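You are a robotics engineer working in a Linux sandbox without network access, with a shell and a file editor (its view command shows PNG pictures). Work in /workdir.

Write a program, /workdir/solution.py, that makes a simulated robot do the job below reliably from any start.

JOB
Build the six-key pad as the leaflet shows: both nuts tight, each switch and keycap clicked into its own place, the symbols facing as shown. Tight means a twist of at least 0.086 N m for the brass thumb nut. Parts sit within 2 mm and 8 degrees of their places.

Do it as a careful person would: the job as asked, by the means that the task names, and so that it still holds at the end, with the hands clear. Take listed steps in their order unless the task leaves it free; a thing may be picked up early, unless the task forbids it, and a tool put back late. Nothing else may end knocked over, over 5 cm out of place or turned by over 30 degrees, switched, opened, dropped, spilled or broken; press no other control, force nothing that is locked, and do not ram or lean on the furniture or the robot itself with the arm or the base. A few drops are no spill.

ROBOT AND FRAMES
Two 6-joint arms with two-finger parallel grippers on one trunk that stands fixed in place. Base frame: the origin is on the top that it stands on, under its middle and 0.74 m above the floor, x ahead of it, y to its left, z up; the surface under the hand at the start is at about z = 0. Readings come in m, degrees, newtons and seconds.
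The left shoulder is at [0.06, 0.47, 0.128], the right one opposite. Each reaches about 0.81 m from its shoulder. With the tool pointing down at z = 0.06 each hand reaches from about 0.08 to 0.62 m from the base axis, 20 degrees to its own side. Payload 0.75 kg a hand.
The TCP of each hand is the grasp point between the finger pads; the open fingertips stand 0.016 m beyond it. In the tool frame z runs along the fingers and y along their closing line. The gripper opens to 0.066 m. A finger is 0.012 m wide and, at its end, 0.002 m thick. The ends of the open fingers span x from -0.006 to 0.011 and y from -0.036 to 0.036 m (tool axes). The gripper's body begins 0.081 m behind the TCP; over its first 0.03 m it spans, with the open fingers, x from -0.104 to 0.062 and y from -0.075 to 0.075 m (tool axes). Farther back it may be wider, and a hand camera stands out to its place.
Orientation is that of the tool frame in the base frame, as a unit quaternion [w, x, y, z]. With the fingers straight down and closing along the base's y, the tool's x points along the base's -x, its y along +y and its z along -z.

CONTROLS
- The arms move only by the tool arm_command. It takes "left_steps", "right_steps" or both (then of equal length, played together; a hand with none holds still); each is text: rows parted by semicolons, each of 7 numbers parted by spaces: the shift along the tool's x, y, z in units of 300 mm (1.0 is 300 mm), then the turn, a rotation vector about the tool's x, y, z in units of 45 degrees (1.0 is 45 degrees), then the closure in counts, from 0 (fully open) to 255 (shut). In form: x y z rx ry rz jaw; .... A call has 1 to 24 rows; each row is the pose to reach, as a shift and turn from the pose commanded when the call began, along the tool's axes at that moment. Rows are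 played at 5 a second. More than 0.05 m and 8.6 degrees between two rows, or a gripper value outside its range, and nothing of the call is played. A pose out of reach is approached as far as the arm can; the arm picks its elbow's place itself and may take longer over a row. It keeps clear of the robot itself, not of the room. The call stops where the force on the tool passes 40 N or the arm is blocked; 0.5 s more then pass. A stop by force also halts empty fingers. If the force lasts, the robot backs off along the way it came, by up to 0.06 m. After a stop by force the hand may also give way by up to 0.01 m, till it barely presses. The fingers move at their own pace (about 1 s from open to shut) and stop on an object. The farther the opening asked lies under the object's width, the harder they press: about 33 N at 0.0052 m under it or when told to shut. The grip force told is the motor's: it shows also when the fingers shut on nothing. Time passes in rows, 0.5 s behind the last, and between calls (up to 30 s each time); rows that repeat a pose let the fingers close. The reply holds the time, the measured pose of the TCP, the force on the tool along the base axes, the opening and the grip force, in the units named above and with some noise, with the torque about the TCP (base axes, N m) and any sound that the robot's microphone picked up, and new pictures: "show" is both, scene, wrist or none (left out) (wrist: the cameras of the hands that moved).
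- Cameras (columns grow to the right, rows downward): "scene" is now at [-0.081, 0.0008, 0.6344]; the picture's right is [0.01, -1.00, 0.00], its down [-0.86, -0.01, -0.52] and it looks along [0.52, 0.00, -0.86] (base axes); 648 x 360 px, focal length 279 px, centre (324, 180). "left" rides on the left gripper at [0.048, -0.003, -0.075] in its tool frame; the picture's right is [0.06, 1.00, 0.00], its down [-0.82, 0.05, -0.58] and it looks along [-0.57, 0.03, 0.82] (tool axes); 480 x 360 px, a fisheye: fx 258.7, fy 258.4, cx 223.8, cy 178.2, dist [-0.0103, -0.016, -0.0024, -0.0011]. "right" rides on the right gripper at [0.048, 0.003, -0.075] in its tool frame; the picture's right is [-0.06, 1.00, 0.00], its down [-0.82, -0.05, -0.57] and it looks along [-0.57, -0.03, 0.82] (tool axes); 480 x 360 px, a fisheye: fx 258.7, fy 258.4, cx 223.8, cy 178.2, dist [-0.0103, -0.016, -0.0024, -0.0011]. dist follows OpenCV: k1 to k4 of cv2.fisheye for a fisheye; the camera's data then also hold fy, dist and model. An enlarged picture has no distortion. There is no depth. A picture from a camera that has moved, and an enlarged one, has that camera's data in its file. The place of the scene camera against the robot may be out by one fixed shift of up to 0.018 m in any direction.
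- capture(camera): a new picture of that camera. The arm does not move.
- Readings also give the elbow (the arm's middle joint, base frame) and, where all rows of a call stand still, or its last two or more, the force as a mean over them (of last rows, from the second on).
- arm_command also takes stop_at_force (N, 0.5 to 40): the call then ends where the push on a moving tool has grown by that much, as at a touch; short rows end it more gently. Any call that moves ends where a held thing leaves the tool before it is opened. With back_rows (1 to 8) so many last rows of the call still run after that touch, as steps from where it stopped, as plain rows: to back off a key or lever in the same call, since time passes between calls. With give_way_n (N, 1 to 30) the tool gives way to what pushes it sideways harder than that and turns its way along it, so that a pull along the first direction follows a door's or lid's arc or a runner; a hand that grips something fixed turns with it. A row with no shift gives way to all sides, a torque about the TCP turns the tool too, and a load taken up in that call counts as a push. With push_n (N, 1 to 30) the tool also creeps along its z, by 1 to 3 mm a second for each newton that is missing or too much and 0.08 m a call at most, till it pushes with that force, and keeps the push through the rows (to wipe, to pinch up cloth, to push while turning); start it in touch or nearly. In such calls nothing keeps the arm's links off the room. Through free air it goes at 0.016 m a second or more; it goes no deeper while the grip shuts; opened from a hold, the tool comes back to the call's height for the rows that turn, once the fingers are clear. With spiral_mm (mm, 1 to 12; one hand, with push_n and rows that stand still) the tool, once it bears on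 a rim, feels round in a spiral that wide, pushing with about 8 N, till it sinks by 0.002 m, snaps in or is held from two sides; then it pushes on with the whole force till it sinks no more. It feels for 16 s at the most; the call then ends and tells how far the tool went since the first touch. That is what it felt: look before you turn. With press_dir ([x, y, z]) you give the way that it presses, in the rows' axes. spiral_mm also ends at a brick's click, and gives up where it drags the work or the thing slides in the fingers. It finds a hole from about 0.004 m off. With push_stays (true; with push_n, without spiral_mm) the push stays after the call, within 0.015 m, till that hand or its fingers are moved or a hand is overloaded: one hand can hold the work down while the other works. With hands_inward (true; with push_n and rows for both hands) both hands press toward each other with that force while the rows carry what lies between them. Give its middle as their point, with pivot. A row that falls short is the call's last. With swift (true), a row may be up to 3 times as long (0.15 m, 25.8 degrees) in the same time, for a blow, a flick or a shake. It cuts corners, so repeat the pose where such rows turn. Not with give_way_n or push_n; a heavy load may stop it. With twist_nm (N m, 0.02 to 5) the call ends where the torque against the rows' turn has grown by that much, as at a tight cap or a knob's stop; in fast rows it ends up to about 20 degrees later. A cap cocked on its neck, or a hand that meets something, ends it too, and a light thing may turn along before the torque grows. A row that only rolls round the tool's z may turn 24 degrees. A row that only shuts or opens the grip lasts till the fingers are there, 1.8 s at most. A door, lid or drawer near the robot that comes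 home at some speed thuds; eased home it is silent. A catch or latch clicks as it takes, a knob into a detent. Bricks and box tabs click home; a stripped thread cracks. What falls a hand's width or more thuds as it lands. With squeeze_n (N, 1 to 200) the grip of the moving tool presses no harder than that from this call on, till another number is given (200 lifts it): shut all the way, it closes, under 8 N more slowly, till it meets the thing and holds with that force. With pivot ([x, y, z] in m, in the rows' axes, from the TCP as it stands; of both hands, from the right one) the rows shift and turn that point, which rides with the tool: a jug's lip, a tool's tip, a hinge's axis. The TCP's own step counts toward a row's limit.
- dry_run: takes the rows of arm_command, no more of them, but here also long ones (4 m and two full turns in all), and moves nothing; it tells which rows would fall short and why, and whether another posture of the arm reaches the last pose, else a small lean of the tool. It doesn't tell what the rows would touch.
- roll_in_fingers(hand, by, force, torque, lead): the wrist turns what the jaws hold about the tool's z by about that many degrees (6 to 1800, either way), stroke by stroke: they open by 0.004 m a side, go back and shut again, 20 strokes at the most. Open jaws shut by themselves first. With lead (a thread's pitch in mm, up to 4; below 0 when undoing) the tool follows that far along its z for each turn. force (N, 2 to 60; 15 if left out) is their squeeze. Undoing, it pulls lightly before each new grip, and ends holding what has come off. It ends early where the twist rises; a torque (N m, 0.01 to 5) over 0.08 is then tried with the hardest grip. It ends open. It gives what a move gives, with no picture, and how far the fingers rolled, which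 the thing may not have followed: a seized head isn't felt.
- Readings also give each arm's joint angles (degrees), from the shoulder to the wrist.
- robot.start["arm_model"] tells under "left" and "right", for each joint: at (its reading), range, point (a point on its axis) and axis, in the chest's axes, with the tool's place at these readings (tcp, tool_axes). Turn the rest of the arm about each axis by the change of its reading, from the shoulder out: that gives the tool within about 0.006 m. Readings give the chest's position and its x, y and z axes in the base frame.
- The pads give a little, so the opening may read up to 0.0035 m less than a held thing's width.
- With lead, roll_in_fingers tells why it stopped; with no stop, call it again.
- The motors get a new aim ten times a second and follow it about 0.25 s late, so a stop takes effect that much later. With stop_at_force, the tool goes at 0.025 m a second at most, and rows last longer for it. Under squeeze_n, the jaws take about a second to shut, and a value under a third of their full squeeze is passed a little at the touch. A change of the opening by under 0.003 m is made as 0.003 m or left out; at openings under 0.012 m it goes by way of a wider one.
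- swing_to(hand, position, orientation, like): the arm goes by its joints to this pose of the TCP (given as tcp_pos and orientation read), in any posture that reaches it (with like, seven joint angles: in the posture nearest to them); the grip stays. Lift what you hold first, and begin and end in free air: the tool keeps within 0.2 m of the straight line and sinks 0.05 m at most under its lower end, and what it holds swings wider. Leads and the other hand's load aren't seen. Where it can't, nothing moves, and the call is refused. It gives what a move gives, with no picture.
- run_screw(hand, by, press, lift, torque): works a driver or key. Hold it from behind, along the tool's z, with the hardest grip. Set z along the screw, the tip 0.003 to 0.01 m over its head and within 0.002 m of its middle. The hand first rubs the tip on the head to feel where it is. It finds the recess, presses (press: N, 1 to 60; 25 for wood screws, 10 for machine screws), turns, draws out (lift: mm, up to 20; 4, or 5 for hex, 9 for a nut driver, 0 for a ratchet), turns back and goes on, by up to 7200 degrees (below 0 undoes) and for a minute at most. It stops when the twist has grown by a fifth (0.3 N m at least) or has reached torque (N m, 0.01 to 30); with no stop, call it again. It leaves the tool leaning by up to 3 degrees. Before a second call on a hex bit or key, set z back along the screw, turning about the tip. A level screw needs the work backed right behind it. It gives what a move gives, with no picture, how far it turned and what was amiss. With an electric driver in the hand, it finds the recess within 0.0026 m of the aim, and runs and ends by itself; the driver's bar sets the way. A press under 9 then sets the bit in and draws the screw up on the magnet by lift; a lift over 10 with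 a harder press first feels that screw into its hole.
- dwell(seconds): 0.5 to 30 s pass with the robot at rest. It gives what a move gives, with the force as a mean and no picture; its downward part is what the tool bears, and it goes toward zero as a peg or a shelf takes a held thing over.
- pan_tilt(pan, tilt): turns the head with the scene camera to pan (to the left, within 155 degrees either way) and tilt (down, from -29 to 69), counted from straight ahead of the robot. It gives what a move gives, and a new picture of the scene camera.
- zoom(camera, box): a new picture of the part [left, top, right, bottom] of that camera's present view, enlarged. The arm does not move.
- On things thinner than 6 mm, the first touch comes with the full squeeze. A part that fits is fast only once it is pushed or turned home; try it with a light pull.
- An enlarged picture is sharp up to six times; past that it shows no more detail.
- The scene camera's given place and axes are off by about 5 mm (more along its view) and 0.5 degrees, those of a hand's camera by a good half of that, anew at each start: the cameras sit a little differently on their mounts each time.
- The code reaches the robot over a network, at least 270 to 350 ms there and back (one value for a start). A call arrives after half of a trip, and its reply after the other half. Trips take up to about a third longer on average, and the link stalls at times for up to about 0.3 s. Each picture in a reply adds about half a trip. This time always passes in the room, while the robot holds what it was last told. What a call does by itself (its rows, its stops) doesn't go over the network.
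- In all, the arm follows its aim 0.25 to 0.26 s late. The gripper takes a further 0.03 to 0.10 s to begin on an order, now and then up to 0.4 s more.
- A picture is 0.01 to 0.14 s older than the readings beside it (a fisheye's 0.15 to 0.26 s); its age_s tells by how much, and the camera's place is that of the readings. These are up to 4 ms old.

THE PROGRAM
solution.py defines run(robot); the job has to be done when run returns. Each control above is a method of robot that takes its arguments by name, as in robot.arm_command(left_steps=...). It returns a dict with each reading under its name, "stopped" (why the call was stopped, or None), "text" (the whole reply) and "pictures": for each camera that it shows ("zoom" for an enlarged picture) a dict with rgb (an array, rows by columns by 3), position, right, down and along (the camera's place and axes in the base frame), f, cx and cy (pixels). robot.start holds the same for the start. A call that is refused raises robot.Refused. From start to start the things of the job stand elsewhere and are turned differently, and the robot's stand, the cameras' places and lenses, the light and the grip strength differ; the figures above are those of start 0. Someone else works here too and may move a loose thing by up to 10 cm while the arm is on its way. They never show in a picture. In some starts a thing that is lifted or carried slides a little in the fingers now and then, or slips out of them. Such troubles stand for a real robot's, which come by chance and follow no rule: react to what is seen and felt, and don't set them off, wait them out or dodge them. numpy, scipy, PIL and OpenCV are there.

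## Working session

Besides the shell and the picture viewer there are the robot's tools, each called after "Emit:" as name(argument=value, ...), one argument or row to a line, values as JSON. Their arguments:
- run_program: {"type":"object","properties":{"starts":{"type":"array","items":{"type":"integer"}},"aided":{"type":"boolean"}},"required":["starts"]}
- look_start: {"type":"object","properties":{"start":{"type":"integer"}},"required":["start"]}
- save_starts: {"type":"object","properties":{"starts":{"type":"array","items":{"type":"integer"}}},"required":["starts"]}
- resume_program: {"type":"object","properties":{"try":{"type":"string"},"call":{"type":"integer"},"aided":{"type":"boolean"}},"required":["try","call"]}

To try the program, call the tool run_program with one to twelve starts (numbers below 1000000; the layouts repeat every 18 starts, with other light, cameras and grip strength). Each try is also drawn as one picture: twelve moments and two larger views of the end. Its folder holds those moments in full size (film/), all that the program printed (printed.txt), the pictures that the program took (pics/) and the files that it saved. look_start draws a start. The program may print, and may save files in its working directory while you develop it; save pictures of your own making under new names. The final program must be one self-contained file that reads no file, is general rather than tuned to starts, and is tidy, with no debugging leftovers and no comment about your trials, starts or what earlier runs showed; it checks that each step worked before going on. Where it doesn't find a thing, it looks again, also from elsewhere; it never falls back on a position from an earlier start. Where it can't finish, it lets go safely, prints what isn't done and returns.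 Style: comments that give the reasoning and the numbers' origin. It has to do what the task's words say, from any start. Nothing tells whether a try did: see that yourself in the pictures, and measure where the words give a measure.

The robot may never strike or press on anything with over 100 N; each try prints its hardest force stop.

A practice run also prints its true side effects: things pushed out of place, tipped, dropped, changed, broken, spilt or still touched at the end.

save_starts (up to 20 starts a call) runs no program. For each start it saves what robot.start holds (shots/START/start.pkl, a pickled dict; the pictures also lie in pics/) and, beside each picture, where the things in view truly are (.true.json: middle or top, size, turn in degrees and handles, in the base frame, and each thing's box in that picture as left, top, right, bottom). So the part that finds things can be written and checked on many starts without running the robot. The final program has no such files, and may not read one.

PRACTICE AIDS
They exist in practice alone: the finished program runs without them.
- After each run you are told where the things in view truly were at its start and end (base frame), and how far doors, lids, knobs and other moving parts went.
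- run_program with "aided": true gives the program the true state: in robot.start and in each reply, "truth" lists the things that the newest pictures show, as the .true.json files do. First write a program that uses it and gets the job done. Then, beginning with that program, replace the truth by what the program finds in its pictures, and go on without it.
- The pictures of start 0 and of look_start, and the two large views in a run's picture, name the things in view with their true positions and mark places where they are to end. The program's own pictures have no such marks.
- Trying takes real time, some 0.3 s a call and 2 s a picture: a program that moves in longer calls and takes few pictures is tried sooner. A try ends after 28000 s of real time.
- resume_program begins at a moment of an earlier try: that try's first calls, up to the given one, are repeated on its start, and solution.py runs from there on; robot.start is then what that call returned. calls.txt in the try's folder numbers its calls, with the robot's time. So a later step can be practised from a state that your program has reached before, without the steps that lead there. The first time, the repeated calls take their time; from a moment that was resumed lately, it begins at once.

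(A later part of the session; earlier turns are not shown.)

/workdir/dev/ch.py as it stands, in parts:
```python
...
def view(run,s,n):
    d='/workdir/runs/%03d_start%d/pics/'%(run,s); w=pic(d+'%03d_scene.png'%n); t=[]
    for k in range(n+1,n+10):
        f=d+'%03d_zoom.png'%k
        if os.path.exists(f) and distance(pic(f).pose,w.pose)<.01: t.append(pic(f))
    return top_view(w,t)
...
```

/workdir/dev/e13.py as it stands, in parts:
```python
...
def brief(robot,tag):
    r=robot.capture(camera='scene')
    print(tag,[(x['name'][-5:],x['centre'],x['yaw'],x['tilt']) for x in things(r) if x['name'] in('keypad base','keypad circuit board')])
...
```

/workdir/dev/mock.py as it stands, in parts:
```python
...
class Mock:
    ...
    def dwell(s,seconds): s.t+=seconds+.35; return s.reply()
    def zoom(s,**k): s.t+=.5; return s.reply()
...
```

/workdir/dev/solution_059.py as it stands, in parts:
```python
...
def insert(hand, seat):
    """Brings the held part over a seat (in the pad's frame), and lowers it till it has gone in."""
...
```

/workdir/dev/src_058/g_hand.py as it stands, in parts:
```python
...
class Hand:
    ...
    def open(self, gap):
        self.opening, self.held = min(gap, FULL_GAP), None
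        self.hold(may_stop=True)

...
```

Emit:
run_program(
  starts=[323,324,325,326,327,328,329,330,331,332,333,334],
)

```text
start 323: the program ran to its end; ended at 2243 s after 1556 calls; force stops 0; side effects: none; picture: runs/069_start323/film.png
truly, at the start (base frame, m): keypad base middle [0.294, -0.076, 0.016], turned -83.0 degrees; keypad circuit board middle [0.367, 0.155, 0.016], turned -90.0 degrees; switch plate middle [0.376, -0.325, 0.017], turned -96.0 degrees; brass thumb nut middle [0.209, -0.096, 0.006], turned 59.0 degrees; brass thumb nut middle [0.152, -0.271, 0.006], turned 170.0 degrees; red key switch middle [0.438, -0.03, 0.008], turned -152.0 degrees; yellow key switch middle [0.426, 0.242, 0.008], turned -19.0 degrees; blue key switch middle [0.457, 0.17, 0.008], turned 165.0 degrees; brown key switch middle [0.421, 0.068, 0.008], turned 169.0 degrees; green key switch middle [0.308, 0.063, 0.008], turned 35.0 degrees; purple key switch middle [0.416, -0.08, 0.008], turned -10.0 degrees; white keycap middle [0.194, -0.139, 0.006], turned 54.0 degrees; teal keycap middle [0.17, -0.202, 0.006], turned -18.0 degrees; grey keycap middle [0.214, -0.219, 0.006], turned -28.0 degrees; orange keycap middle [0.381, -0.001, 0.006], turned 67.0 degrees; black keycap middle [0.447, -0.339, 0.006], turned -39.0 degrees
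truly, at the end (base frame, m): keypad base middle [0.292, -0.076, 0.016], turned -81.0 degrees; keypad circuit board middle [0.301, -0.075, 0.021], turned -81.0 degrees; switch plate middle [0.292, -0.076, 0.023], turned -81.0 degrees; brass thumb nut middle [0.303, -0.15, 0.032], turned -178.0 degrees; brass thumb nut middle [0.28, -0.001, 0.032], turned -35.0 degrees; red key switch middle [0.284, -0.029, 0.027], turned 99.0 degrees; yellow key switch middle [0.287, -0.048, 0.027], turned 99.0 degrees; blue key switch middle [0.29, -0.067, 0.027], turned 99.0 degrees; brown key switch middle [0.293, -0.085, 0.027], turned 99.0 degrees; green key switch middle [0.296, -0.104, 0.027], turned 99.0 degrees; purple key switch middle [0.299, -0.123, 0.027], turned 99.0 degrees; white keycap middle [0.284, -0.029, 0.037], turned -81.0 degrees; teal keycap middle [0.287, -0.048, 0.037], turned -81.0 degrees; grey keycap middle [0.29, -0.067, 0.037], turned -81.0 degrees; orange keycap middle [0.293, -0.085, 0.037], turned 99.0 degrees; black keycap middle [0.296, -0.104, 0.037], turned 99.0 degrees
The pad is built.

start 324: the program ran to its end; ended at 2398 s after 1654 calls; force stops 0; side effects: none; picture: runs/069_start324/film.png
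truly, at the start (base frame, m): keypad base middle [0.255, 0.117, 0.016], turned -2.0 degrees; keypad circuit board middle [0.367, 0.305, 0.016], turned -90.0 degrees; switch plate middle [0.341, -0.168, 0.017], turned -98.0 degrees; brass thumb nut middle [0.205, -0.152, 0.006], turned -167.0 degrees; brass thumb nut middle [0.115, 0.179, 0.006], turned -179.0 degrees; red key switch middle [0.386, 0.179, 0.008], turned -36.0 degrees; yellow key switch middle [0.187, 0.365, 0.008], turned -5.0 degrees; blue key switch middle [0.472, 0.347, 0.008], turned -100.0 degrees; brown key switch middle [0.275, -0.035, 0.008], turned 92.0 degrees; green key switch middle [0.24, 0.401, 0.008], turned -135.0 degrees; purple key switch middle [-0.005, 0.238, 0.008], turned 104.0 degrees; white keycap middle [0.186, -0.079, 0.006], turned 136.0 degrees; teal keycap middle [0.405, 0.011, 0.006], turned -164.0 degrees; grey keycap middle [0.414, -0.266, 0.006], turned 2.0 degrees; orange keycap middle [0.419, 0.049, 0.006], turned -13.0 degrees; black keycap middle [0.402, -0.055, 0.006], turned -96.0 degrees
truly, at the end (base frame, m): keypad base middle [0.252, 0.118, 0.016], turned -1.0 degrees; keypad circuit board middle [0.252, 0.127, 0.021], turned -1.0 degrees; switch plate middle [0.252, 0.118, 0.023], turned -1.0 degrees; brass thumb nut middle [0.177, 0.12, 0.032], turned 2.0 degrees; brass thumb nut middle [0.327, 0.116, 0.032], turned -28.0 degrees; red key switch middle [0.204, 0.119, 0.027], turned 179.0 degrees; yellow key switch middle [0.223, 0.119, 0.027], turned 179.0 degrees; blue key switch middle [0.243, 0.119, 0.027], turned 179.0 degrees; brown key switch middle [0.262, 0.118, 0.027], turned 179.0 degrees; green key switch middle [0.281, 0.118, 0.027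], turned 179.0 degrees; white keycap middle [0.204, 0.119, 0.037], turned -2.0 degrees; teal keycap middle [0.223, 0.119, 0.037], turned -1.0 degrees; grey keycap middle [0.243, 0.119, 0.037], turned -1.0 degrees; orange keycap middle [0.262, 0.118, 0.037], turned -1.0 degrees; black keycap middle [0.281, 0.118, 0.037], turned -1.0 degrees; pink keycap middle [0.3, 0.117, 0.037], turned 179.0 degrees
The pad is built.

start 325: the program ran to its end; ended at 2536 s after 1717 calls; force stops 0; side effects: none; picture: runs/069_start325/film.png
truly, at the start (base frame, m): keypad base middle [0.311, 0.003, 0.016], turned -94.0 degrees; keypad circuit board middle [0.383, 0.235, 0.016], turned -97.0 degrees; switch plate middle [0.358, -0.255, 0.017], turned -90.0 degrees; brass thumb nut middle [0.112, -0.05, 0.006], turned -175.0 degrees; brass thumb nut middle [0.175, -0.257, 0.006], turned 85.0 degrees; red key switch middle [0.397, 0.003, 0.008], turned -158.0 degrees; yellow key switch middle [0.126, 0.226, 0.008], turned -118.0 degrees; blue key switch middle [0.127, 0.34, 0.008], turned 106.0 degrees; brown key switch middle [0.083, 0.28, 0.008], turned -15.0 degrees; green key switch middle [0.164, 0.153, 0.008], turned -76.0 degrees; purple key switch middle [0.204, -0.137, 0.008], turned 96.0 degrees; white keycap middle [0.186, 0.02, 0.006], turned -123.0 degrees; teal keycap middle [0.268, -0.28, 0.006], turned 120.0 degrees; grey keycap middle [0.388, -0.083, 0.006], turned -154.0 degrees; orange keycap middle [0.4, -0.123, 0.006], turned 174.0 degrees; black keycap middle [0.28, -0.208, 0.006], turned -99.0 degrees
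truly, at the end (base frame, m): keypad base middle [0.309, 0.003, 0.016], turned -93.0 degrees; keypad circuit board middle [0.317, 0.003, 0.021], turned -93.0 degrees; switch plate middle [0.308, 0.004, 0.023], turned -93.0 degrees; brass thumb nut middle [0.313, 0.078, 0.032], turned 24.0 degrees; brass thumb nut middle [0.304, -0.071, 0.032], turned -132.0 degrees; red key switch middle [0.311, 0.052, 0.027], turned -93.0 degrees; yellow key switch middle [0.31, 0.033, 0.027], turned 87.0 degrees; blue key switch middle [0.309, 0.014, 0.027], turned 87.0 degrees; green key switch middle [0.307, -0.024, 0.027], turned -94.0 degrees; purple key switch middle [0.306, -0.043, 0.027], turned -3.0 degrees; white keycap middle [0.311, 0.052, 0.037], turned -93.0 degrees; teal keycap middle [0.31, 0.033, 0.037], turned -93.0 degrees; grey keycap middle [0.309, 0.014, 0.037], turned -93.0 degrees; orange keycap middle [0.308, -0.005, 0.037], turned 177.0 degrees; black keycap middle [0.307, -0.024, 0.037], turned -93.0 degrees; pink keycap middle [0.306, -0.043, 0.037], turned 177.0 degrees
The teal keycap: it is not home.
The pad is built.

start 326: the program ran to its end; ended at 2625 s after 1708 calls; force stops 0; side effects: none; picture: runs/069_start326/film.png
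truly, at the start (base frame, m): keypad base middle [0.247, 0.011, 0.016], turned 89.0 degrees; keypad circuit board middle [0.37, 0.26, 0.015], turned -87.0 degrees; switch plate middle [0.286, -0.201, 0.003], turned -70.0 degrees; brass thumb nut middle [0.111, -0.059, 0.006], turned 51.0 degrees; brass thumb nut middle [0.437, 0.181, 0.006], turned -150.0 degrees; red key switch middle [0.289, 0.147, 0.008], turned 81.0 degrees; yellow key switch middle [0.386, 0.111, 0.008], turned -95.0 degrees; blue key switch middle [0.153, -0.028, 0.008], turned 13.0 degrees; brown key switch middle [0.413, 0.044, 0.008], turned -81.0 degrees; green key switch middle [0.438, 0.272, 0.008], turned -149.0 degrees; purple key switch middle [0.18, 0.146, 0.008], turned 174.0 degrees; white keycap middle [0.069, -0.099, 0.006], turned -162.0 degrees; teal keycap middle [0.342, 0.0, 0.006], turned -73.0 degrees; grey keycap middle [0.136, -0.313, 0.006], turned -126.0 degrees; orange keycap middle [0.159, 0.107, 0.006], turned 69.0 degrees; black keycap middle [0.412, -0.286, 0.006], turned 6.0 degrees
truly, at the end (base frame, m): keypad base middle [0.245, 0.01, 0.016], turned 88.0 degrees; keypad circuit board middle [0.236, 0.011, 0.021], turned 88.0 degrees; switch plate middle [0.245, 0.01, 0.023], turned 88.0 degrees; brass thumb nut middle [0.243, -0.065, 0.032], turned 144.0 degrees; brass thumb nut middle [0.248, 0.085, 0.032], turned -36.0 degrees; red key switch middle [0.244, -0.038, 0.027], turned -2.0 degrees; yellow key switch middle [0.244, -0.019, 0.027], turned -92.0 degrees; blue key switch middle [0.245, 0.0, 0.027], turned -92.0 degrees; brown key switch middle [0.245, 0.019, 0.027], turned -92.0 degrees; green key switch middle [0.246, 0.038, 0.027], turned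 88.0 degrees; purple key switch middle [0.247, 0.057, 0.027], turned 88.0 degrees; white keycap middle [0.244, -0.038, 0.037], turned 88.0 degrees; teal keycap middle [0.244, -0.019, 0.037], turned 88.0 degrees; grey keycap middle [0.245, 0.0, 0.037], turned 88.0 degrees; orange keycap middle [0.245, 0.019, 0.037], turned 88.0 degrees; black keycap middle [0.246, 0.038, 0.037], turned 88.0 degrees
The left thumb nut: the pad does not show around its seat.
The red switch: stopped in row 9 (left hand): the held thing left the tool; the commanded pose is now the measured one.
The pad is built.

start 327: the program ran to its end; ended at 2858 s after 1934 calls; force stops 0; side effects: none; picture: runs/069_start327/film.png
truly, at the start (base frame, m): keypad base middle [0.258, -0.043, 0.016], turned -87.0 degrees; keypad circuit board middle [0.428, 0.202, 0.004], turned -74.0 degrees; switch plate middle [0.366, -0.273, 0.017], turned -99.0 degrees; brass thumb nut middle [0.368, 0.032, 0.006], turned -26.0 degrees; brass thumb nut middle [0.147, -0.058, 0.006], turned -70.0 degrees; red key switch middle [0.101, 0.086, 0.008], turned -51.0 degrees; yellow key switch middle [0.291, 0.297, 0.008], turned 61.0 degrees; blue key switch middle [0.165, -0.149, 0.008], turned -128.0 degrees; brown key switch middle [0.177, 0.332, 0.008], turned -108.0 degrees; green key switch middle [0.09, 0.138, 0.008], turned 26.0 degrees; purple key switch middle [0.429, -0.052, 0.008], turned 106.0 degrees; white keycap middle [0.404, -0.099, 0.006], turned 12.0 degrees; teal keycap middle [0.129, -0.353, 0.006], turned -56.0 degrees; grey keycap middle [0.298, -0.342, 0.006], turned 158.0 degrees; orange keycap middle [0.301, -0.207, 0.006], turned -108.0 degrees; black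 keycap middle [0.175, -0.009, 0.006], turned 133.0 degrees
truly, at the end (base frame, m): keypad base middle [0.258, -0.043, 0.016], turned -87.0 degrees; keypad circuit board middle [0.267, -0.042, 0.021], turned -87.0 degrees; switch plate middle [0.257, -0.042, 0.023], turned -87.0 degrees; brass thumb nut middle [0.254, 0.032, 0.032], turned 104.0 degrees; brass thumb nut middle [0.262, -0.118, 0.032], turned 61.0 degrees; yellow key switch middle [0.256, -0.014, 0.027], turned 93.0 degrees; brown key switch middle [0.258, -0.052, 0.027], turned 93.0 degrees; purple key switch middle [0.26, -0.09, 0.027], turned 93.0 degrees; white keycap middle [0.255, 0.005, 0.037], turned -87.0 degrees; teal keycap middle [0.256, -0.014, 0.037], turned -87.0 degrees; grey keycap middle [0.257, -0.033, 0.037], turned -87.0 degrees; orange keycap middle [0.258, -0.052, 0.037], turned -87.0 degrees; black keycap middle [0.259, -0.071, 0.037], turned 94.0 degrees; pink keycap middle [0.26, -0.09, 0.037], turned -87.0 degrees; leaflet middle [0.595, -0.14, 0.133], turned -85.0 degrees
The pad is built.

start 328: the program ran to its end; ended at 630 s after 461 calls; force stops 0; side effects: none; picture: runs/069_start328/film.png
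truly, at the start (base frame, m): keypad base middle [0.145, -0.07, 0.016], turned -84.0 degrees; keypad circuit board middle [0.367, 0.205, 0.016], turned -90.0 degrees; switch plate middle [0.295, -0.283, 0.003], turned -91.0 degrees; brass thumb nut middle [0.273, -0.014, 0.006], turned -109.0 degrees; brass thumb nut middle [0.325, 0.061, 0.006], turned -45.0 degrees; red key switch middle [0.067, 0.182, 0.008], turned -17.0 degrees; yellow key switch middle [0.136, 0.131, 0.008], turned -140.0 degrees; blue key switch middle [0.13, 0.083, 0.008], turned 107.0 degrees; brown key switch middle [0.125, 0.293, 0.008], turned 137.0 degrees; green key switch middle [0.439, 0.126, 0.008], turned -42.0 degrees; purple key switch middle [0.205, 0.295, 0.008], turned 146.0 degrees; white keycap middle [0.319, -0.415, 0.006], turned 166.0 degrees; teal keycap middle [0.229, -0.202, 0.006], turned 166.0 degrees; grey keycap middle [0.039, -0.273, 0.006], turned 150.0 degrees; orange keycap middle [0.242, -0.329, 0.006], turned -53.0 degrees; black keycap middle [0.414, -0.141, 0.006], turned 118.0 degrees
truly, at the end (base frame, m): keypad base middle [0.146, -0.064, 0.016], turned -84.0 degrees; keypad circuit board middle [0.154, -0.06, 0.021], turned -84.0 degrees; switch plate middle [0.146, -0.063, 0.023], turned -85.0 degrees; brass thumb nut middle [0.138, 0.011, 0.034], turned 168.0 degrees; brass thumb nut middle [0.325, 0.061, 0.006], turned -45.0 degrees; red key switch middle [0.067, 0.182, 0.008], turned -17.0 degrees; yellow key switch middle [0.136, 0.131, 0.008], turned -140.0 degrees; blue key switch middle [0.13, 0.083, 0.008], turned 107.0 degrees; brown key switch middle [0.125, 0.293, 0.008], turned 137.0 degrees; green key switch middle [0.439, 0.126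, 0.008], turned -42.0 degrees; purple key switch middle [0.205, 0.295, 0.008], turned 146.0 degrees; white keycap middle [0.319, -0.415, 0.006], turned 166.0 degrees; teal keycap middle [0.229, -0.202, 0.006], turned 166.0 degrees; grey keycap middle [0.039, -0.273, 0.006], turned 150.0 degrees; orange keycap middle [0.242, -0.329, 0.006], turned -53.0 degrees; black keycap middle [0.414, -0.141, 0.006], turned 118.0 degrees
Giving up: the circuit board is stuck askew on its studs.
Not fitted: left thumb nut, right thumb nut, red switch, yellow switch, blue switch, brown switch, green switch, purple switch, white keycap, teal keycap, grey keycap, orange keycap, black keycap, pink keycap.

start 329: the program ran to its end; ended at 2643 s after 1757 calls; force stops 0; side effects: none; picture: runs/069_start329/film.png
truly, at the start (base frame, m): keypad base middle [0.193, -0.103, 0.016], turned 78.0 degrees; keypad circuit board middle [0.305, 0.072, 0.014], turned -88.0 degrees; switch plate middle [0.27, -0.358, 0.01], turned -95.0 degrees; brass thumb nut middle [0.365, -0.364, 0.006], turned -49.0 degrees; brass thumb nut middle [0.393, -0.114, 0.006], turned 65.0 degrees; red key switch middle [0.044, -0.064, 0.008], turned -175.0 degrees; yellow key switch middle [0.125, 0.254, 0.008], turned 11.0 degrees; blue key switch middle [0.247, 0.26, 0.008], turned -157.0 degrees; brown key switch middle [0.09, 0.08, 0.008], turned -118.0 degrees; green key switch middle [0.398, 0.127, 0.008], turned -128.0 degrees; purple key switch middle [0.401, 0.029, 0.008], turned -90.0 degrees; white keycap middle [0.034, -0.144, 0.006], turned -179.0 degrees; teal keycap middle [0.089, 0.013, 0.006], turned -73.0 degrees; grey keycap middle [0.254, -0.231, 0.006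], turned -100.0 degrees; orange keycap middle [0.077, -0.156, 0.006], turned -31.0 degrees; black keycap middle [0.354, -0.085, 0.006], turned -163.0 degrees
truly, at the end (base frame, m): keypad base middle [0.192, -0.104, 0.016], turned 78.0 degrees; keypad circuit board middle [0.183, -0.102, 0.021], turned 78.0 degrees; switch plate middle [0.192, -0.104, 0.023], turned 78.0 degrees; brass thumb nut middle [0.208, -0.03, 0.032], turned 135.0 degrees; brass thumb nut middle [0.176, -0.177, 0.032], turned -138.0 degrees; red key switch middle [0.182, -0.151, 0.027], turned -102.0 degrees; yellow key switch middle [0.186, -0.132, 0.027], turned 168.0 degrees; blue key switch middle [0.19, -0.114, 0.027], turned 78.0 degrees; brown key switch middle [0.194, -0.095, 0.027], turned -102.0 degrees; green key switch middle [0.198, -0.076, 0.027], turned 78.0 degrees; purple key switch middle [0.202, -0.058, 0.027], turned -102.0 degrees; white keycap middle [0.182, -0.151, 0.037], turned 78.0 degrees; teal keycap middle [0.186, -0.132, 0.037], turned 78.0 degrees; grey keycap middle [0.19, -0.114, 0.037], turned 78.0 degrees; orange keycap middle [0.194, -0.095, 0.037], turned -12.0 degrees; black keycap middle [0.198, -0.076, 0.037], turned -102.0 degrees
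The switch plate: a straight move leaves the arm's reach.
The pad is built.

start 330: the program ran to its end; ended at 2677 s after 1795 calls; force stops 0; side effects: none; picture: runs/069_start330/film.png
truly, at the start (base frame, m): keypad base middle [0.312, 0.134, 0.016], turned 14.0 degrees; keypad circuit board middle [0.36, 0.318, 0.016], turned -90.0 degrees; switch plate middle [0.315, -0.192, 0.003], turned -87.0 degrees; brass thumb nut middle [0.247, 0.026, 0.006], turned -158.0 degrees; brass thumb nut middle [0.119, 0.175, 0.006], turned -67.0 degrees; red key switch middle [0.252, -0.098, 0.008], turned 130.0 degrees; yellow key switch middle [0.109, 0.317, 0.008], turned -101.0 degrees; blue key switch middle [0.451, 0.159, 0.008], turned 37.0 degrees; brown key switch middle [0.414, 0.004, 0.008], turned -58.0 degrees; green key switch middle [0.051, 0.107, 0.008], turned -139.0 degrees; purple key switch middle [0.163, 0.3, 0.008], turned -128.0 degrees; white keycap middle [0.178, 0.053, 0.006], turned -162.0 degrees; teal keycap middle [0.259, -0.143, 0.006], turned -127.0 degrees; grey keycap middle [0.31, -0.008, 0.006], turned -22.0 degrees; orange keycap middle [0.138, -0.191, 0.006], turned 65.0 degrees; black keycap middle [0.197, 0.012, 0.006], turned -29.0 degrees
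truly, at the end (base frame, m): keypad base middle [0.311, 0.136, 0.016], turned 15.0 degrees; keypad circuit board middle [0.308, 0.144, 0.021], turned 15.0 degrees; switch plate middle [0.31, 0.136, 0.023], turned 15.0 degrees; brass thumb nut middle [0.383, 0.155, 0.032], turned -12.0 degrees; brass thumb nut middle [0.238, 0.117, 0.032], turned 92.0 degrees; blue key switch middle [0.301, 0.133, 0.027], turned -165.0 degrees; brown key switch middle [0.32, 0.138, 0.027], turned 15.0 degrees; white keycap middle [0.264, 0.124, 0.037], turned 15.0 degrees; teal keycap middle [0.283, 0.128, 0.037], turned 15.0 degrees; grey keycap middle [0.301, 0.133, 0.037], turned 15.0 degrees; orange keycap middle [0.32, 0.138, 0.037], turned -165.0 degrees; black keycap middle [0.338, 0.143, 0.037], turned 15.0 degrees; pink keycap middle [0.356, 0.148, 0.037], turned -75.0 degrees
The purple switch: it is not where it was last seen.
The pad is built.

start 331: the program ran to its end; ended at 2465 s after 1576 calls; force stops 0; side effects: none; picture: runs/069_start331/film.png
truly, at the start (base frame, m): keypad base middle [0.203, -0.013, 0.016], turned 47.0 degrees; keypad circuit board middle [0.349, 0.221, 0.016], turned -85.0 degrees; switch plate middle [0.305, -0.286, 0.003], turned -73.0 degrees; brass thumb nut middle [0.367, -0.064, 0.006], turned -33.0 degrees; brass thumb nut middle [0.046, 0.131, 0.006], turned -114.0 degrees; red key switch middle [0.337, 0.019, 0.008], turned -83.0 degrees; yellow key switch middle [0.435, 0.215, 0.008], turned -20.0 degrees; blue key switch middle [0.372, 0.058, 0.008], turned -143.0 degrees; brown key switch middle [0.39, -0.011, 0.008], turned -86.0 degrees; green key switch middle [0.441, 0.1, 0.008],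 turned 99.0 degrees; purple key switch middle [0.186, 0.113, 0.008], turned -32.0 degrees; white keycap middle [0.413, -0.112, 0.006], turned -14.0 degrees; teal keycap middle [0.217, -0.138, 0.006], turned 93.0 degrees; grey keycap middle [0.101, -0.334, 0.006], turned -95.0 degrees; orange keycap middle [0.311, -0.434, 0.006], turned -66.0 degrees; black keycap middle [0.261, -0.156, 0.006], turned 17.0 degrees
truly, at the end (base frame, m): keypad base middle [0.202, -0.014, 0.016], turned 49.0 degrees; keypad circuit board middle [0.196, -0.007, 0.021], turned 49.0 degrees; switch plate middle [0.202, -0.013, 0.023], turned 49.0 degrees; brass thumb nut middle [0.153, -0.07, 0.032], turned 112.0 degrees; brass thumb nut middle [0.251, 0.043, 0.032], turned 55.0 degrees; red key switch middle [0.171, -0.049, 0.027], turned -131.0 degrees; yellow key switch middle [0.184, -0.035, 0.027], turned 49.0 degrees; blue key switch middle [0.196, -0.021, 0.027], turned -131.0 degrees; brown key switch middle [0.209, -0.006, 0.027], turned -131.0 degrees; green key switch middle [0.221, 0.008, 0.027], turned 49.0 degrees; purple key switch middle [0.234, 0.022, 0.027], turned 49.0 degrees; white keycap middle [0.171, -0.049, 0.037], turned 49.0 degrees; teal keycap middle [0.184, -0.035, 0.037], turned 49.0 degrees; grey keycap middle [0.196, -0.021, 0.037], turned 49.0 degrees; orange keycap middle [0.209, -0.006, 0.037], turned -41.0 degrees; black keycap middle [0.221, 0.008, 0.037], turned 49.0 degrees
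The pad is built.

start 332: the program ran to its end; ended at 2494 s after 1726 calls; force stops 0; side effects: none; picture: runs/069_start332/film.png
truly, at the start (base frame, m): keypad base middle [0.19, 0.08, 0.016], turned 20.0 degrees; keypad circuit board middle [0.358, 0.193, 0.016], turned -92.0 degrees; switch plate middle [0.316, -0.209, 0.003], turned -90.0 degrees; brass thumb nut middle [0.15, 0.294, 0.006], turned -166.0 degrees; brass thumb nut middle [0.147, -0.245, 0.006], turned -153.0 degrees; red key switch middle [0.31, -0.055, 0.008], turned 111.0 degrees; yellow key switch middle [0.16, 0.232, 0.008], turned 141.0 degrees; blue key switch middle [0.459, 0.29, 0.008], turned 165.0 degrees; brown key switch middle [0.271, -0.058, 0.008], turned 21.0 degrees; green key switch middle [0.438, 0.193, 0.008], turned 109.0 degrees; purple key switch middle [0.159, -0.018, 0.008], turned -170.0 degrees; white keycap middle [0.164, -0.121, 0.006], turned -19.0 degrees; teal keycap middle [0.258, -0.204, 0.006], turned -64.0 degrees; grey keycap middle [0.136, -0.058, 0.006], turned 83.0 degrees; orange keycap middle [0.423, -0.023, 0.006], turned 54.0 degrees; black keycap middle [0.265, -0.128, 0.006], turned -125.0 degrees
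truly, at the end (base frame, m): keypad base middle [0.185, 0.077, 0.016], turned 25.0 degrees; keypad circuit board middle [0.181, 0.085, 0.021], turned 25.0 degrees; switch plate middle [0.185, 0.077, 0.023], turned 25.0 degrees; brass thumb nut middle [0.253, 0.109, 0.032], turned -23.0 degrees; brass thumb nut middle [0.117, 0.046, 0.032], turned 54.0 degrees; red key switch middle [0.142, 0.057, 0.027], turned -65.0 degrees; yellow key switch middle [0.159, 0.065, 0.027], turned 25.0 degrees; blue key switch middle [0.176, 0.073, 0.027], turned 25.0 degrees; brown key switch middle [0.193, 0.081, 0.027], turned -155.0 degrees; green key switch middle [0.211, 0.089, 0.027], turned 25.0 degrees; purple key switch middle [0.228, 0.097, 0.027], turned 25.0 degrees; white keycap middle [0.142, 0.057, 0.037], turned 25.0 degrees; teal keycap middle [0.159, 0.065, 0.037], turned 25.0 degrees; grey keycap middle [0.176, 0.073, 0.037], turned 25.0 degrees; orange keycap middle [0.193, 0.081, 0.037], turned 25.0 degrees; black keycap middle [0.211, 0.089, 0.037], turned -155.0 degrees
The left thumb nut: it does not show between the fingers.
The red switch: stopped in row 13 (left hand): the held thing left the tool; the commanded pose is now the measured one.
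The blue switch: stopped in row 7 (left hand): the held thing left the tool; the commanded pose is now the measured one.
The pad is built.

start 333: the program ran to its end; ended at 2258 s after 1603 calls; force stops 0; side effects: none; picture: runs/069_start333/film.png
truly, at the start (base frame, m): keypad base middle [0.273, 0.075, 0.016], turned -90.0 degrees; keypad circuit board middle [0.332, 0.358, 0.016], turned -84.0 degrees; switch plate middle [0.378, -0.169, 0.017], turned -90.0 degrees; brass thumb nut middle [0.173, 0.361, 0.006], turned -132.0 degrees; brass thumb nut middle [0.234, -0.163, 0.006], turned 49.0 degrees; red key switch middle [0.133, 0.119, 0.008], turned 160.0 degrees; yellow key switch middle [0.175, 0.151, 0.008], turned 61.0 degrees; blue key switch middle [0.423, 0.143, 0.008], turned 112.0 degrees; brown key switch middle [0.141, 0.198, 0.008], turned 156.0 degrees; green key switch middle [0.346, 0.171, 0.008], turned 172.0 degrees; purple key switch middle [0.097, 0.202, 0.008], turned 115.0 degrees; white keycap middle [0.193, -0.125, 0.006], turned 93.0 degrees; teal keycap middle [0.376, 0.032, 0.006], turned 149.0 degrees; grey keycap middle [0.163, -0.251, 0.006], turned 140.0 degrees; orange keycap middle [0.439, 0.043, 0.006], turned -175.0 degrees; black keycap middle [0.189, -0.074, 0.006], turned 109.0 degrees
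truly, at the end (base frame, m): keypad base middle [0.271, 0.077, 0.016], turned -91.0 degrees; keypad circuit board middle [0.28, 0.077, 0.021], turned -91.0 degrees; switch plate middle [0.27, 0.078, 0.023], turned -91.0 degrees; brass thumb nut middle [0.272, 0.152, 0.032], turned -12.0 degrees; brass thumb nut middle [0.269, 0.002, 0.032], turned -176.0 degrees; yellow key switch middle [0.271, 0.106, 0.027], turned 89.0 degrees; blue key switch middle [0.271, 0.087, 0.027], turned 89.0 degrees; green key switch middle [0.27, 0.049, 0.027], turned 89.0 degrees; purple key switch middle [0.27, 0.03, 0.027], turned 89.0 degrees; white keycap middle [0.271, 0.125, 0.037], turned -90.0 degrees; teal keycap middle [0.271, 0.106, 0.037], turned -91.0 degrees; grey keycap middle [0.271, 0.087, 0.037], turned -91.0 degrees; orange keycap middle [0.27, 0.068, 0.037], turned 179.0 degrees; black keycap middle [0.27, 0.049, 0.037], turned 89.0 degrees; pink keycap middle [0.27, 0.03, 0.037], turned 89.0 degrees
The circuit board: it is not where it was last seen.
The circuit board: it is not where it was last seen.
The pad is built.

start 334: the program ran to its end; ended at 2633 s after 1804 calls; force stops 0; side effects: none; picture: runs/069_start334/film.png
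truly, at the start (base frame, m): keypad base middle [0.308, 0.095, 0.016], turned -90.0 degrees; keypad circuit board middle [0.367, 0.305, 0.016], turned -90.0 degrees; switch plate middle [0.402, -0.097, 0.003], turned -85.0 degrees; brass thumb nut middle [0.384, 0.106, 0.006], turned 49.0 degrees; brass thumb nut middle [0.419, 0.19, 0.006], turned -56.0 degrees; red key switch middle [0.119, 0.34, 0.008], turned 75.0 degrees; yellow key switch middle [0.305, 0.261, 0.008], turned -94.0 degrees; blue key switch middle [0.224, 0.023, 0.008], turned -158.0 degrees; brown key switch middle [0.101, 0.073, 0.008], turned 113.0 degrees; green key switch middle [0.039, 0.155, 0.008], turned -86.0 degrees; purple key switch middle [0.179, 0.414, 0.008], turned 82.0 degrees; white keycap middle [0.322, -0.048, 0.006], turned 170.0 degrees; teal keycap middle [0.269, -0.132, 0.006], turned 174.0 degrees; grey keycap middle [0.361, -0.284, 0.006], turned -32.0 degrees; orange keycap middle [0.042, -0.145, 0.006], turned 21.0 degrees; black keycap middle [0.178, -0.117, 0.006], turned -114.0 degrees
truly, at the end (base frame, m): keypad base middle [0.307, 0.096, 0.016], turned -90.0 degrees; keypad circuit board middle [0.315, 0.097, 0.021], turned -90.0 degrees; switch plate middle [0.306, 0.097, 0.023], turned -90.0 degrees; brass thumb nut middle [0.307, 0.171, 0.032], turned -159.0 degrees; brass thumb nut middle [0.307, 0.021, 0.032], turned 65.0 degrees; yellow key switch middle [0.306, 0.126, 0.027], turned 90.0 degrees; blue key switch middle [0.306, 0.106, 0.027], turned 0.0 degrees; purple key switch middle [0.306, 0.049, 0.027], turned 90.0 degrees; white keycap middle [0.306, 0.145, 0.037], turned -90.0 degrees; teal keycap middle [0.306, 0.126, 0.037], turned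 -90.0 degrees; grey keycap middle [0.306, 0.106, 0.037], turned -90.0 degrees; orange keycap middle [0.306, 0.087, 0.037], turned 0.0 degrees; black keycap middle [0.306, 0.068, 0.037], turned -90.0 degrees; pink keycap middle [0.306, 0.049, 0.037], turned 0.0 degrees
The pink keycap: it is not home.
The pad is built.
```

```bash
cd /workdir; d=runs/069_start328; awk '{printf "%s:%s:%s ", $1,$2,substr($4,1,3)}' $d/calls.txt | tr ' ' '\n' | awk -F: '$1>=170 && $1<=400 && $3=="zoo"{printf "%s@%s ",$1,$2}'; echo; grep -c zoom $d/calls.txt; ls $d/pics | grep zoom.png | sort -n | tr '\n' ' ' | sed 's/_zoom.png//g'; cat mont.py
```

```text
170@261.5 171@262.3 186@280.4 187@281.1 199@296.1 200@296.7 203@302.5 204@303.0 205@303.4 206@303.9 207@304.3 208@304.8 209@305.2 210@305.7 211@306.1 215@317.2 218@322.5 228@334.5 232@344.5 233@345.1 236@348.3 237@348.9 247@360.6 248@361.3 258@378.7 259@379.4 273@401.1 274@401.8 289@425.3 290@426.1 300@437.9 301@438.6 305@447.9 306@448.5 309@451.6 316@460.2 317@460.9 342@489.8 343@490.5 346@493.4 355@504.2 356@504.9 382@534.8 383@535.5 386@538.4 395@549.8 396@550.5 
120
008 009 010 011 012 013 014 015 016 020 025 029 033 037 042 047 052 057 061 065 069 074 078 082 086 092 093 094 095 096 097 098 099 100 102 103 104 105 106 107 108 109 110 115 119 128 131 132 136 137 149 150 159 160 164 165 166 167 168 169 170 171 172 177 180 189 192 193 196 197 214 215 228 229 232 233 234 235 236 237 238 239 240 244 248 258 263 264 267 268 279 280 291 292 307 308 324 325 335 336 341 342 345 352 353 379 380 384 393 394 421 422 425 435 436 463 464 467 474 475 import sys
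from PIL import Image, ImageDraw
def mont(files,out,cols=2,scale=1.0,label=True):
    ims=[Image.open(f).convert('RGB') if isinstance(f,str) else Image.fromarray(f) for f in files]
    w=max(i.width for i in ims);h=max(i.height for i in ims)
    w=int(w*scale);h=int(h*scale)
    rows=(len(ims)+cols-1)//cols
    M=Image.new('RGB',(w*cols,h*rows))
    for k,i in enumerate(ims):
        if scale!=1: i=i.resize((int(i.width*scale),int(i.height*scale)),Image.LANCZOS)
        if label and isinstance(files[k],str): ImageDraw.Draw(i).text((2,2),files[k].split('/')[-1][:-4],fill=(255,255,0))
        M.paste(i,((k%cols)*w,(k//cols)*h))
    M.save(out)
if __name__=='__main__':
    mont(sys.argv[4:],sys.argv[1],int(sys.argv[2]),float(sys.argv[3]))
```

```bash
cd /workdir && d=runs/069_start328/pics; python mont.py /tmp/m.png 6 0.62 $(for n in 177 193 197 215 229 248 258 263 267 279 291 307 324 335 341 345 352 379; do echo $d/${n}_zoom.png; done); python - <<'E'
import glob,os
pics=sorted(int(os.path.basename(f).split('_')[0]) for f in glob.glob('/workdir/runs/069_start328/pics/*zoom.png'))
calls=[int(l.split()[0]) for l in open('/workdir/runs/069_start328/calls.txt') if 'zoom' in l]
print([(p,c) for p,c in zip(pics,calls) if p>=172])
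E
```

```text
[(172, 148), (177, 152), (180, 155), (189, 163), (192, 166), (193, 167), (196, 170), (197, 171), (214, 186), (215, 187), (228, 199), (229, 200), (232, 203), (233, 204), (234, 205), (235, 206), (236, 207), (237, 208), (238, 209), (239, 210), (240, 211), (244, 215), (248, 218), (258, 228), (263, 232), (264, 233), (267, 236), (268, 237), (279, 247), (280, 248), (291, 258), (292, 259), (307, 273), (308, 274), (324, 289), (325, 290), (335, 300), (336, 301), (341, 305), (342, 306), (345, 309), (352, 316), (353, 317), (379, 342), (380, 343), (384, 346), (393, 355), (394, 356), (421, 382), (422, 383), (425, 386), (435, 395), (436, 396), (463, 422), (464, 423), (467, 426), (474, 433), (475, 434)]
```

View /tmp/m.png

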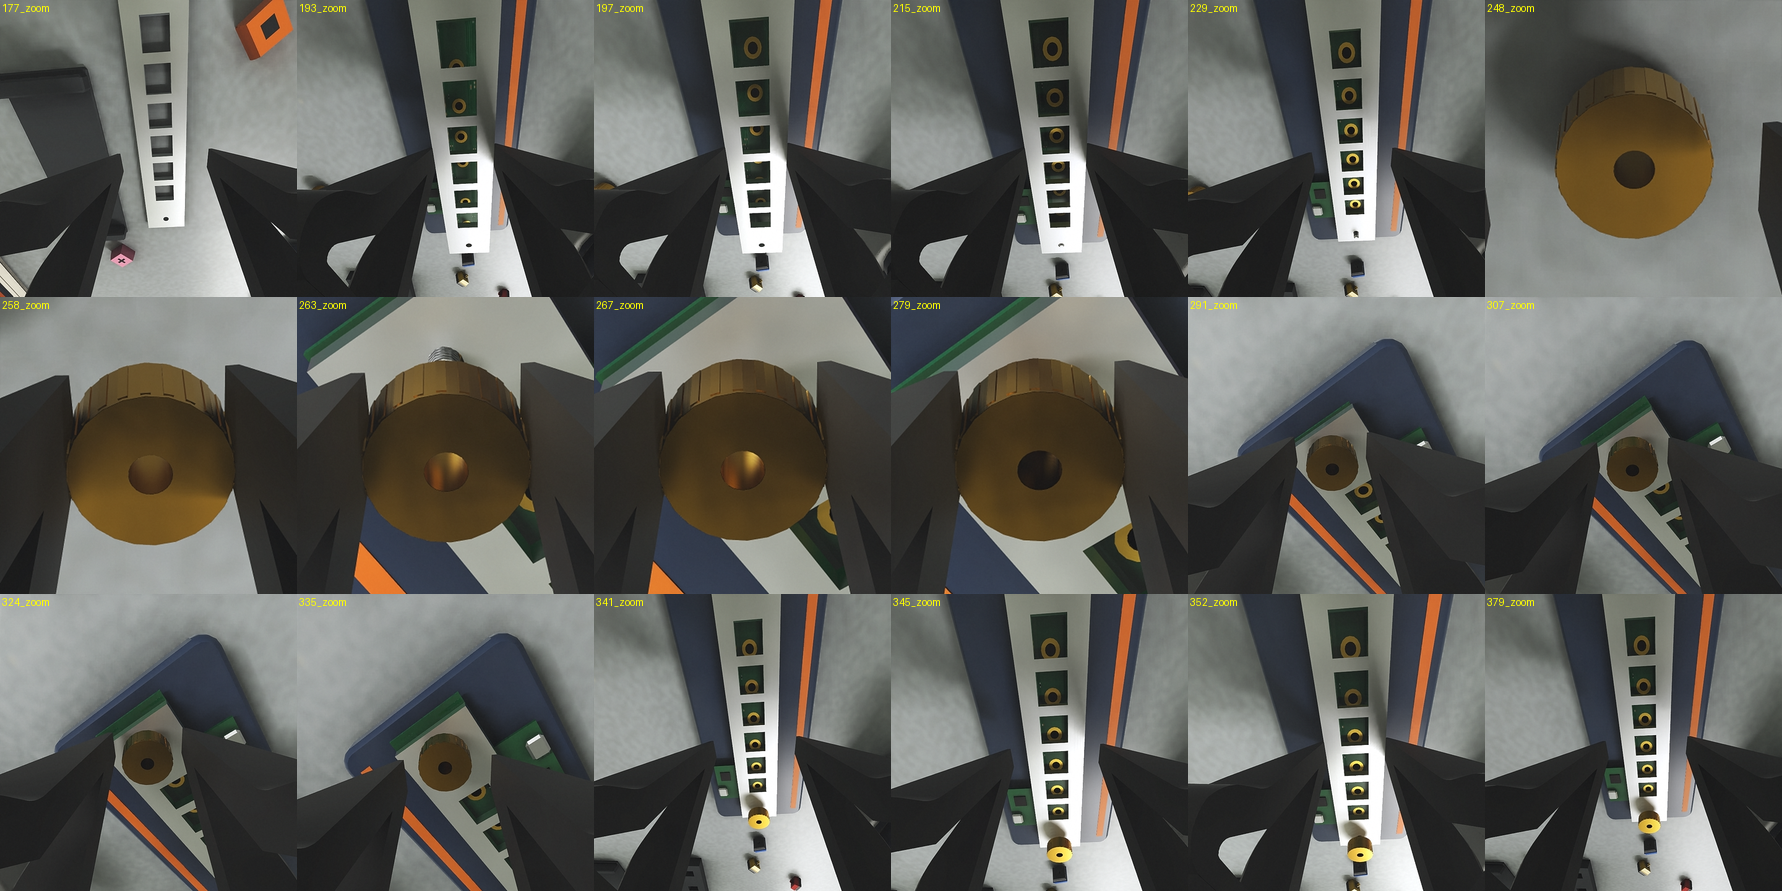

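```bash
cd /workdir && sed -n 248,274p runs/069_start328/calls.txt | tr '\n' ';'; cat > solution.py <<'E'
import sys
sys.path.insert(0,'/workdir/dev')
def run(robot):
    import e13
    r=robot.dwell(seconds=.5)
    for h in ('left','right'):
        if r[h+'_tcp_pos'][2]<.1: print(h,r[h+'_tcp_pos'],r[h+'_wrist_force'],r[h+'_finger_gap'],r[h+'_joint angles'])
    e13.brief(robot,'now')
E
```

```text
248 361.3 s zoom;249 363.1 s arm_command;250 365.5 s arm_command;251 367.9 s arm_command;252 370.3 s arm_command;253 371.3 s arm_command;254 372.5 s arm_command;255 374.9 s arm_command;256 377.1 s arm_command;257 378.4 s dwell;258 378.7 s zoom;259 379.4 s zoom;260 380.7 s arm_command;261 382.0 s dwell;262 383.1 s arm_command;263 384.6 s arm_command;264 386.6 s arm_command;265 388.6 s arm_command;266 390.6 s arm_command;267 392.7 s arm_command;268 393.7 s arm_command;269 394.9 s arm_command;270 397.3 s arm_command;271 399.5 s arm_command;272 400.8 s dwell;273 401.1 s zoom;274 401.8 s zoom;
```

Emit:
resume_program(
  try="069_start328",
  call=268,
  aided=true,
)

```text
start 328: the program ran to its end; ended at 396 s after 2 calls; force stops 0; side effects: wj pad nut0 is still touched; picture: runs/070_start328/film.png
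truly, at the start (base frame, m): keypad base middle [0.145, -0.07, 0.016], turned -84.0 degrees; keypad circuit board middle [0.367, 0.205, 0.016], turned -90.0 degrees; switch plate middle [0.295, -0.283, 0.003], turned -91.0 degrees; brass thumb nut middle [0.273, -0.014, 0.006], turned -109.0 degrees; brass thumb nut middle [0.325, 0.061, 0.006], turned -45.0 degrees; red key switch middle [0.067, 0.182, 0.008], turned -17.0 degrees; yellow key switch middle [0.136, 0.131, 0.008], turned -140.0 degrees; blue key switch middle [0.13, 0.083, 0.008], turned 107.0 degrees; brown key switch middle [0.125, 0.293, 0.008], turned 137.0 degrees; green key switch middle [0.439, 0.126, 0.008], turned -42.0 degrees; purple key switch middle [0.205, 0.295, 0.008], turned 146.0 degrees; white keycap middle [0.319, -0.415, 0.006], turned 166.0 degrees; teal keycap middle [0.229, -0.202, 0.006], turned 166.0 degrees; grey keycap middle [0.039, -0.273, 0.006], turned 150.0 degrees; orange keycap middle [0.242, -0.329, 0.006], turned -53.0 degrees; black keycap middle [0.414, -0.141, 0.006], turned 118.0 degrees
truly, at the end (base frame, m): keypad base middle [0.145, -0.071, 0.016], turned -84.0 degrees; keypad circuit board middle [0.153, -0.066, 0.021], turned -84.0 degrees; switch plate middle [0.145, -0.071, 0.023], turned -84.0 degrees; brass thumb nut middle [0.137, 0.004, 0.035], turned 118.0 degrees; brass thumb nut middle [0.325, 0.061, 0.006], turned -45.0 degrees; red key switch middle [0.067, 0.182, 0.008], turned -17.0 degrees; yellow key switch middle [0.136, 0.131, 0.008], turned -140.0 degrees; blue key switch middle [0.13, 0.083, 0.008], turned 107.0 degrees; brown key switch middle [0.125, 0.293, 0.008], turned 137.0 degrees; green key switch middle [0.439,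 0.126, 0.008], turned -42.0 degrees; purple key switch middle [0.205, 0.295, 0.008], turned 146.0 degrees; teal keycap middle [0.229, -0.202, 0.006], turned 166.0 degrees; grey keycap middle [0.039, -0.273, 0.006], turned 150.0 degrees; orange keycap middle [0.242, -0.329, 0.006], turned -53.0 degrees; black keycap middle [0.414, -0.141, 0.006], turned 118.0 degrees; pink keycap middle [0.343, -0.161, 0.006], turned 128.0 degrees
right [0.1449, -0.0042, 0.0496] [-0.1, 0.6, 0.2] 0.0157 [79.9, 30.5, 0.0, 80.5, -0.4, 71.9, 164.8]
now [(' base', [0.145, -0.071, 0.016], -84.0, 0), ('board', [0.153, -0.066, 0.021], -84.0, 0)]
```

```bash
cd /workdir && cat solution.py && md5sum dev/solution_059.py && ls runs | tail -3
```

```text
import sys
sys.path.insert(0,'/workdir/dev')
def run(robot):
    import e13
    r=robot.dwell(seconds=.5)
    for h in ('left','right'):
        if r[h+'_tcp_pos'][2]<.1: print(h,r[h+'_tcp_pos'],r[h+'_wrist_force'],r[h+'_finger_gap'],r[h+'_joint angles'])
    e13.brief(robot,'now')
dee748470705e6299957a0fcfd2b8760  dev/solution_059.py
069_start333
069_start334
070_start328
```

Emit:
resume_program(
  try="069_start328",
  call=263,
  aided=true,
)

```text
start 328: the program ran to its end; ended at 387 s after 2 calls; force stops 0; side effects: wj pad nut0 is still touched; picture: runs/071_start328/film.png
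truly, at the start (base frame, m): keypad base middle [0.145, -0.07, 0.016], turned -84.0 degrees; keypad circuit board middle [0.367, 0.205, 0.016], turned -90.0 degrees; switch plate middle [0.295, -0.283, 0.003], turned -91.0 degrees; brass thumb nut middle [0.273, -0.014, 0.006], turned -109.0 degrees; brass thumb nut middle [0.325, 0.061, 0.006], turned -45.0 degrees; red key switch middle [0.067, 0.182, 0.008], turned -17.0 degrees; yellow key switch middle [0.136, 0.131, 0.008], turned -140.0 degrees; blue key switch middle [0.13, 0.083, 0.008], turned 107.0 degrees; brown key switch middle [0.125, 0.293, 0.008], turned 137.0 degrees; green key switch middle [0.439, 0.126, 0.008], turned -42.0 degrees; purple key switch middle [0.205, 0.295, 0.008], turned 146.0 degrees; white keycap middle [0.319, -0.415, 0.006], turned 166.0 degrees; teal keycap middle [0.229, -0.202, 0.006], turned 166.0 degrees; grey keycap middle [0.039, -0.273, 0.006], turned 150.0 degrees; orange keycap middle [0.242, -0.329, 0.006], turned -53.0 degrees; black keycap middle [0.414, -0.141, 0.006], turned 118.0 degrees
truly, at the end (base frame, m): keypad base middle [0.145, -0.071, 0.016], turned -84.0 degrees; keypad circuit board middle [0.154, -0.069, 0.021], turned -84.0 degrees; switch plate middle [0.145, -0.071, 0.023], turned -84.0 degrees; brass thumb nut middle [0.137, 0.004, 0.035], turned 89.0 degrees; brass thumb nut middle [0.325, 0.061, 0.006], turned -45.0 degrees; red key switch middle [0.067, 0.182, 0.008], turned -17.0 degrees; yellow key switch middle [0.136, 0.131, 0.008], turned -140.0 degrees; blue key switch middle [0.13, 0.083, 0.008], turned 107.0 degrees; brown key switch middle [0.125, 0.293, 0.008], turned 137.0 degrees; green key switch middle [0.439, 0.126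, 0.008], turned -42.0 degrees; purple key switch middle [0.205, 0.295, 0.008], turned 146.0 degrees; teal keycap middle [0.229, -0.202, 0.006], turned 166.0 degrees; grey keycap middle [0.039, -0.273, 0.006], turned 150.0 degrees; orange keycap middle [0.242, -0.329, 0.006], turned -53.0 degrees; black keycap middle [0.414, -0.141, 0.006], turned 118.0 degrees; pink keycap middle [0.343, -0.161, 0.006], turned 128.0 degrees
right [0.1449, -0.0043, 0.0508] [0.6, 2.5, 12.8] 0.0157 [79.9, 30.3, 0.0, 80.5, -0.5, 71.9, -165.1]
now [(' base', [0.145, -0.071, 0.016], -84.0, 0), ('board', [0.154, -0.069, 0.021], -84.0, 0)]
```

Emit:
resume_program(
  try="069_start328",
  call=267,
  aided=true,
)

```text
start 328: the program ran to its end; ended at 395 s after 2 calls; force stops 0; side effects: wj pad nut0 is still touched; picture: runs/072_start328/film.png
truly, at the start (base frame, m): keypad base middle [0.145, -0.07, 0.016], turned -84.0 degrees; keypad circuit board middle [0.367, 0.205, 0.016], turned -90.0 degrees; switch plate middle [0.295, -0.283, 0.003], turned -91.0 degrees; brass thumb nut middle [0.273, -0.014, 0.006], turned -109.0 degrees; brass thumb nut middle [0.325, 0.061, 0.006], turned -45.0 degrees; red key switch middle [0.067, 0.182, 0.008], turned -17.0 degrees; yellow key switch middle [0.136, 0.131, 0.008], turned -140.0 degrees; blue key switch middle [0.13, 0.083, 0.008], turned 107.0 degrees; brown key switch middle [0.125, 0.293, 0.008], turned 137.0 degrees; green key switch middle [0.439, 0.126, 0.008], turned -42.0 degrees; purple key switch middle [0.205, 0.295, 0.008], turned 146.0 degrees; white keycap middle [0.319, -0.415, 0.006], turned 166.0 degrees; teal keycap middle [0.229, -0.202, 0.006], turned 166.0 degrees; grey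 keycap middle [0.039, -0.273, 0.006], turned 150.0 degrees; orange keycap middle [0.242, -0.329, 0.006], turned -53.0 degrees; black keycap middle [0.414, -0.141, 0.006], turned 118.0 degrees
truly, at the end (base frame, m): keypad base middle [0.145, -0.071, 0.016], turned -84.0 degrees; keypad circuit board middle [0.154, -0.069, 0.021], turned -84.0 degrees; switch plate middle [0.145, -0.071, 0.023], turned -84.0 degrees; brass thumb nut middle [0.137, 0.004, 0.035], turned 118.0 degrees; brass thumb nut middle [0.325, 0.061, 0.006], turned -45.0 degrees; red key switch middle [0.067, 0.182, 0.008], turned -17.0 degrees; yellow key switch middle [0.136, 0.131, 0.008], turned -140.0 degrees; blue key switch middle [0.13, 0.083, 0.008], turned 107.0 degrees; brown key switch middle [0.125, 0.293, 0.008], turned 137.0 degrees; green key switch middle [0.439, 0.126, 0.008], turned -42.0 degrees; purple key switch middle [0.205, 0.295, 0.008], turned 146.0 degrees; teal keycap middle [0.229, -0.202, 0.006], turned 166.0 degrees; grey keycap middle [0.039, -0.273, 0.006], turned 150.0 degrees; orange keycap middle [0.242, -0.329, 0.006], turned -53.0 degrees; black keycap middle [0.414, -0.141, 0.006], turned 118.0 degrees; pink keycap middle [0.343, -0.161, 0.006], turned 128.0 degrees
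right [0.1449, -0.0043, 0.0496] [-0.1, 1.5, 10.6] 0.0157 [79.9, 30.5, 0.0, 80.5, -0.5, 71.9, 164.9]
now [(' base', [0.145, -0.071, 0.016], -84.0, 0), ('board', [0.154, -0.069, 0.021], -84.0, 0)]
```

Emit:
save_starts(
  starts=[328],
)

```text
shots/328: start.pkl, pics/000_scene.true.json, pics/000_right.true.json, pics/000_left.true.json
```

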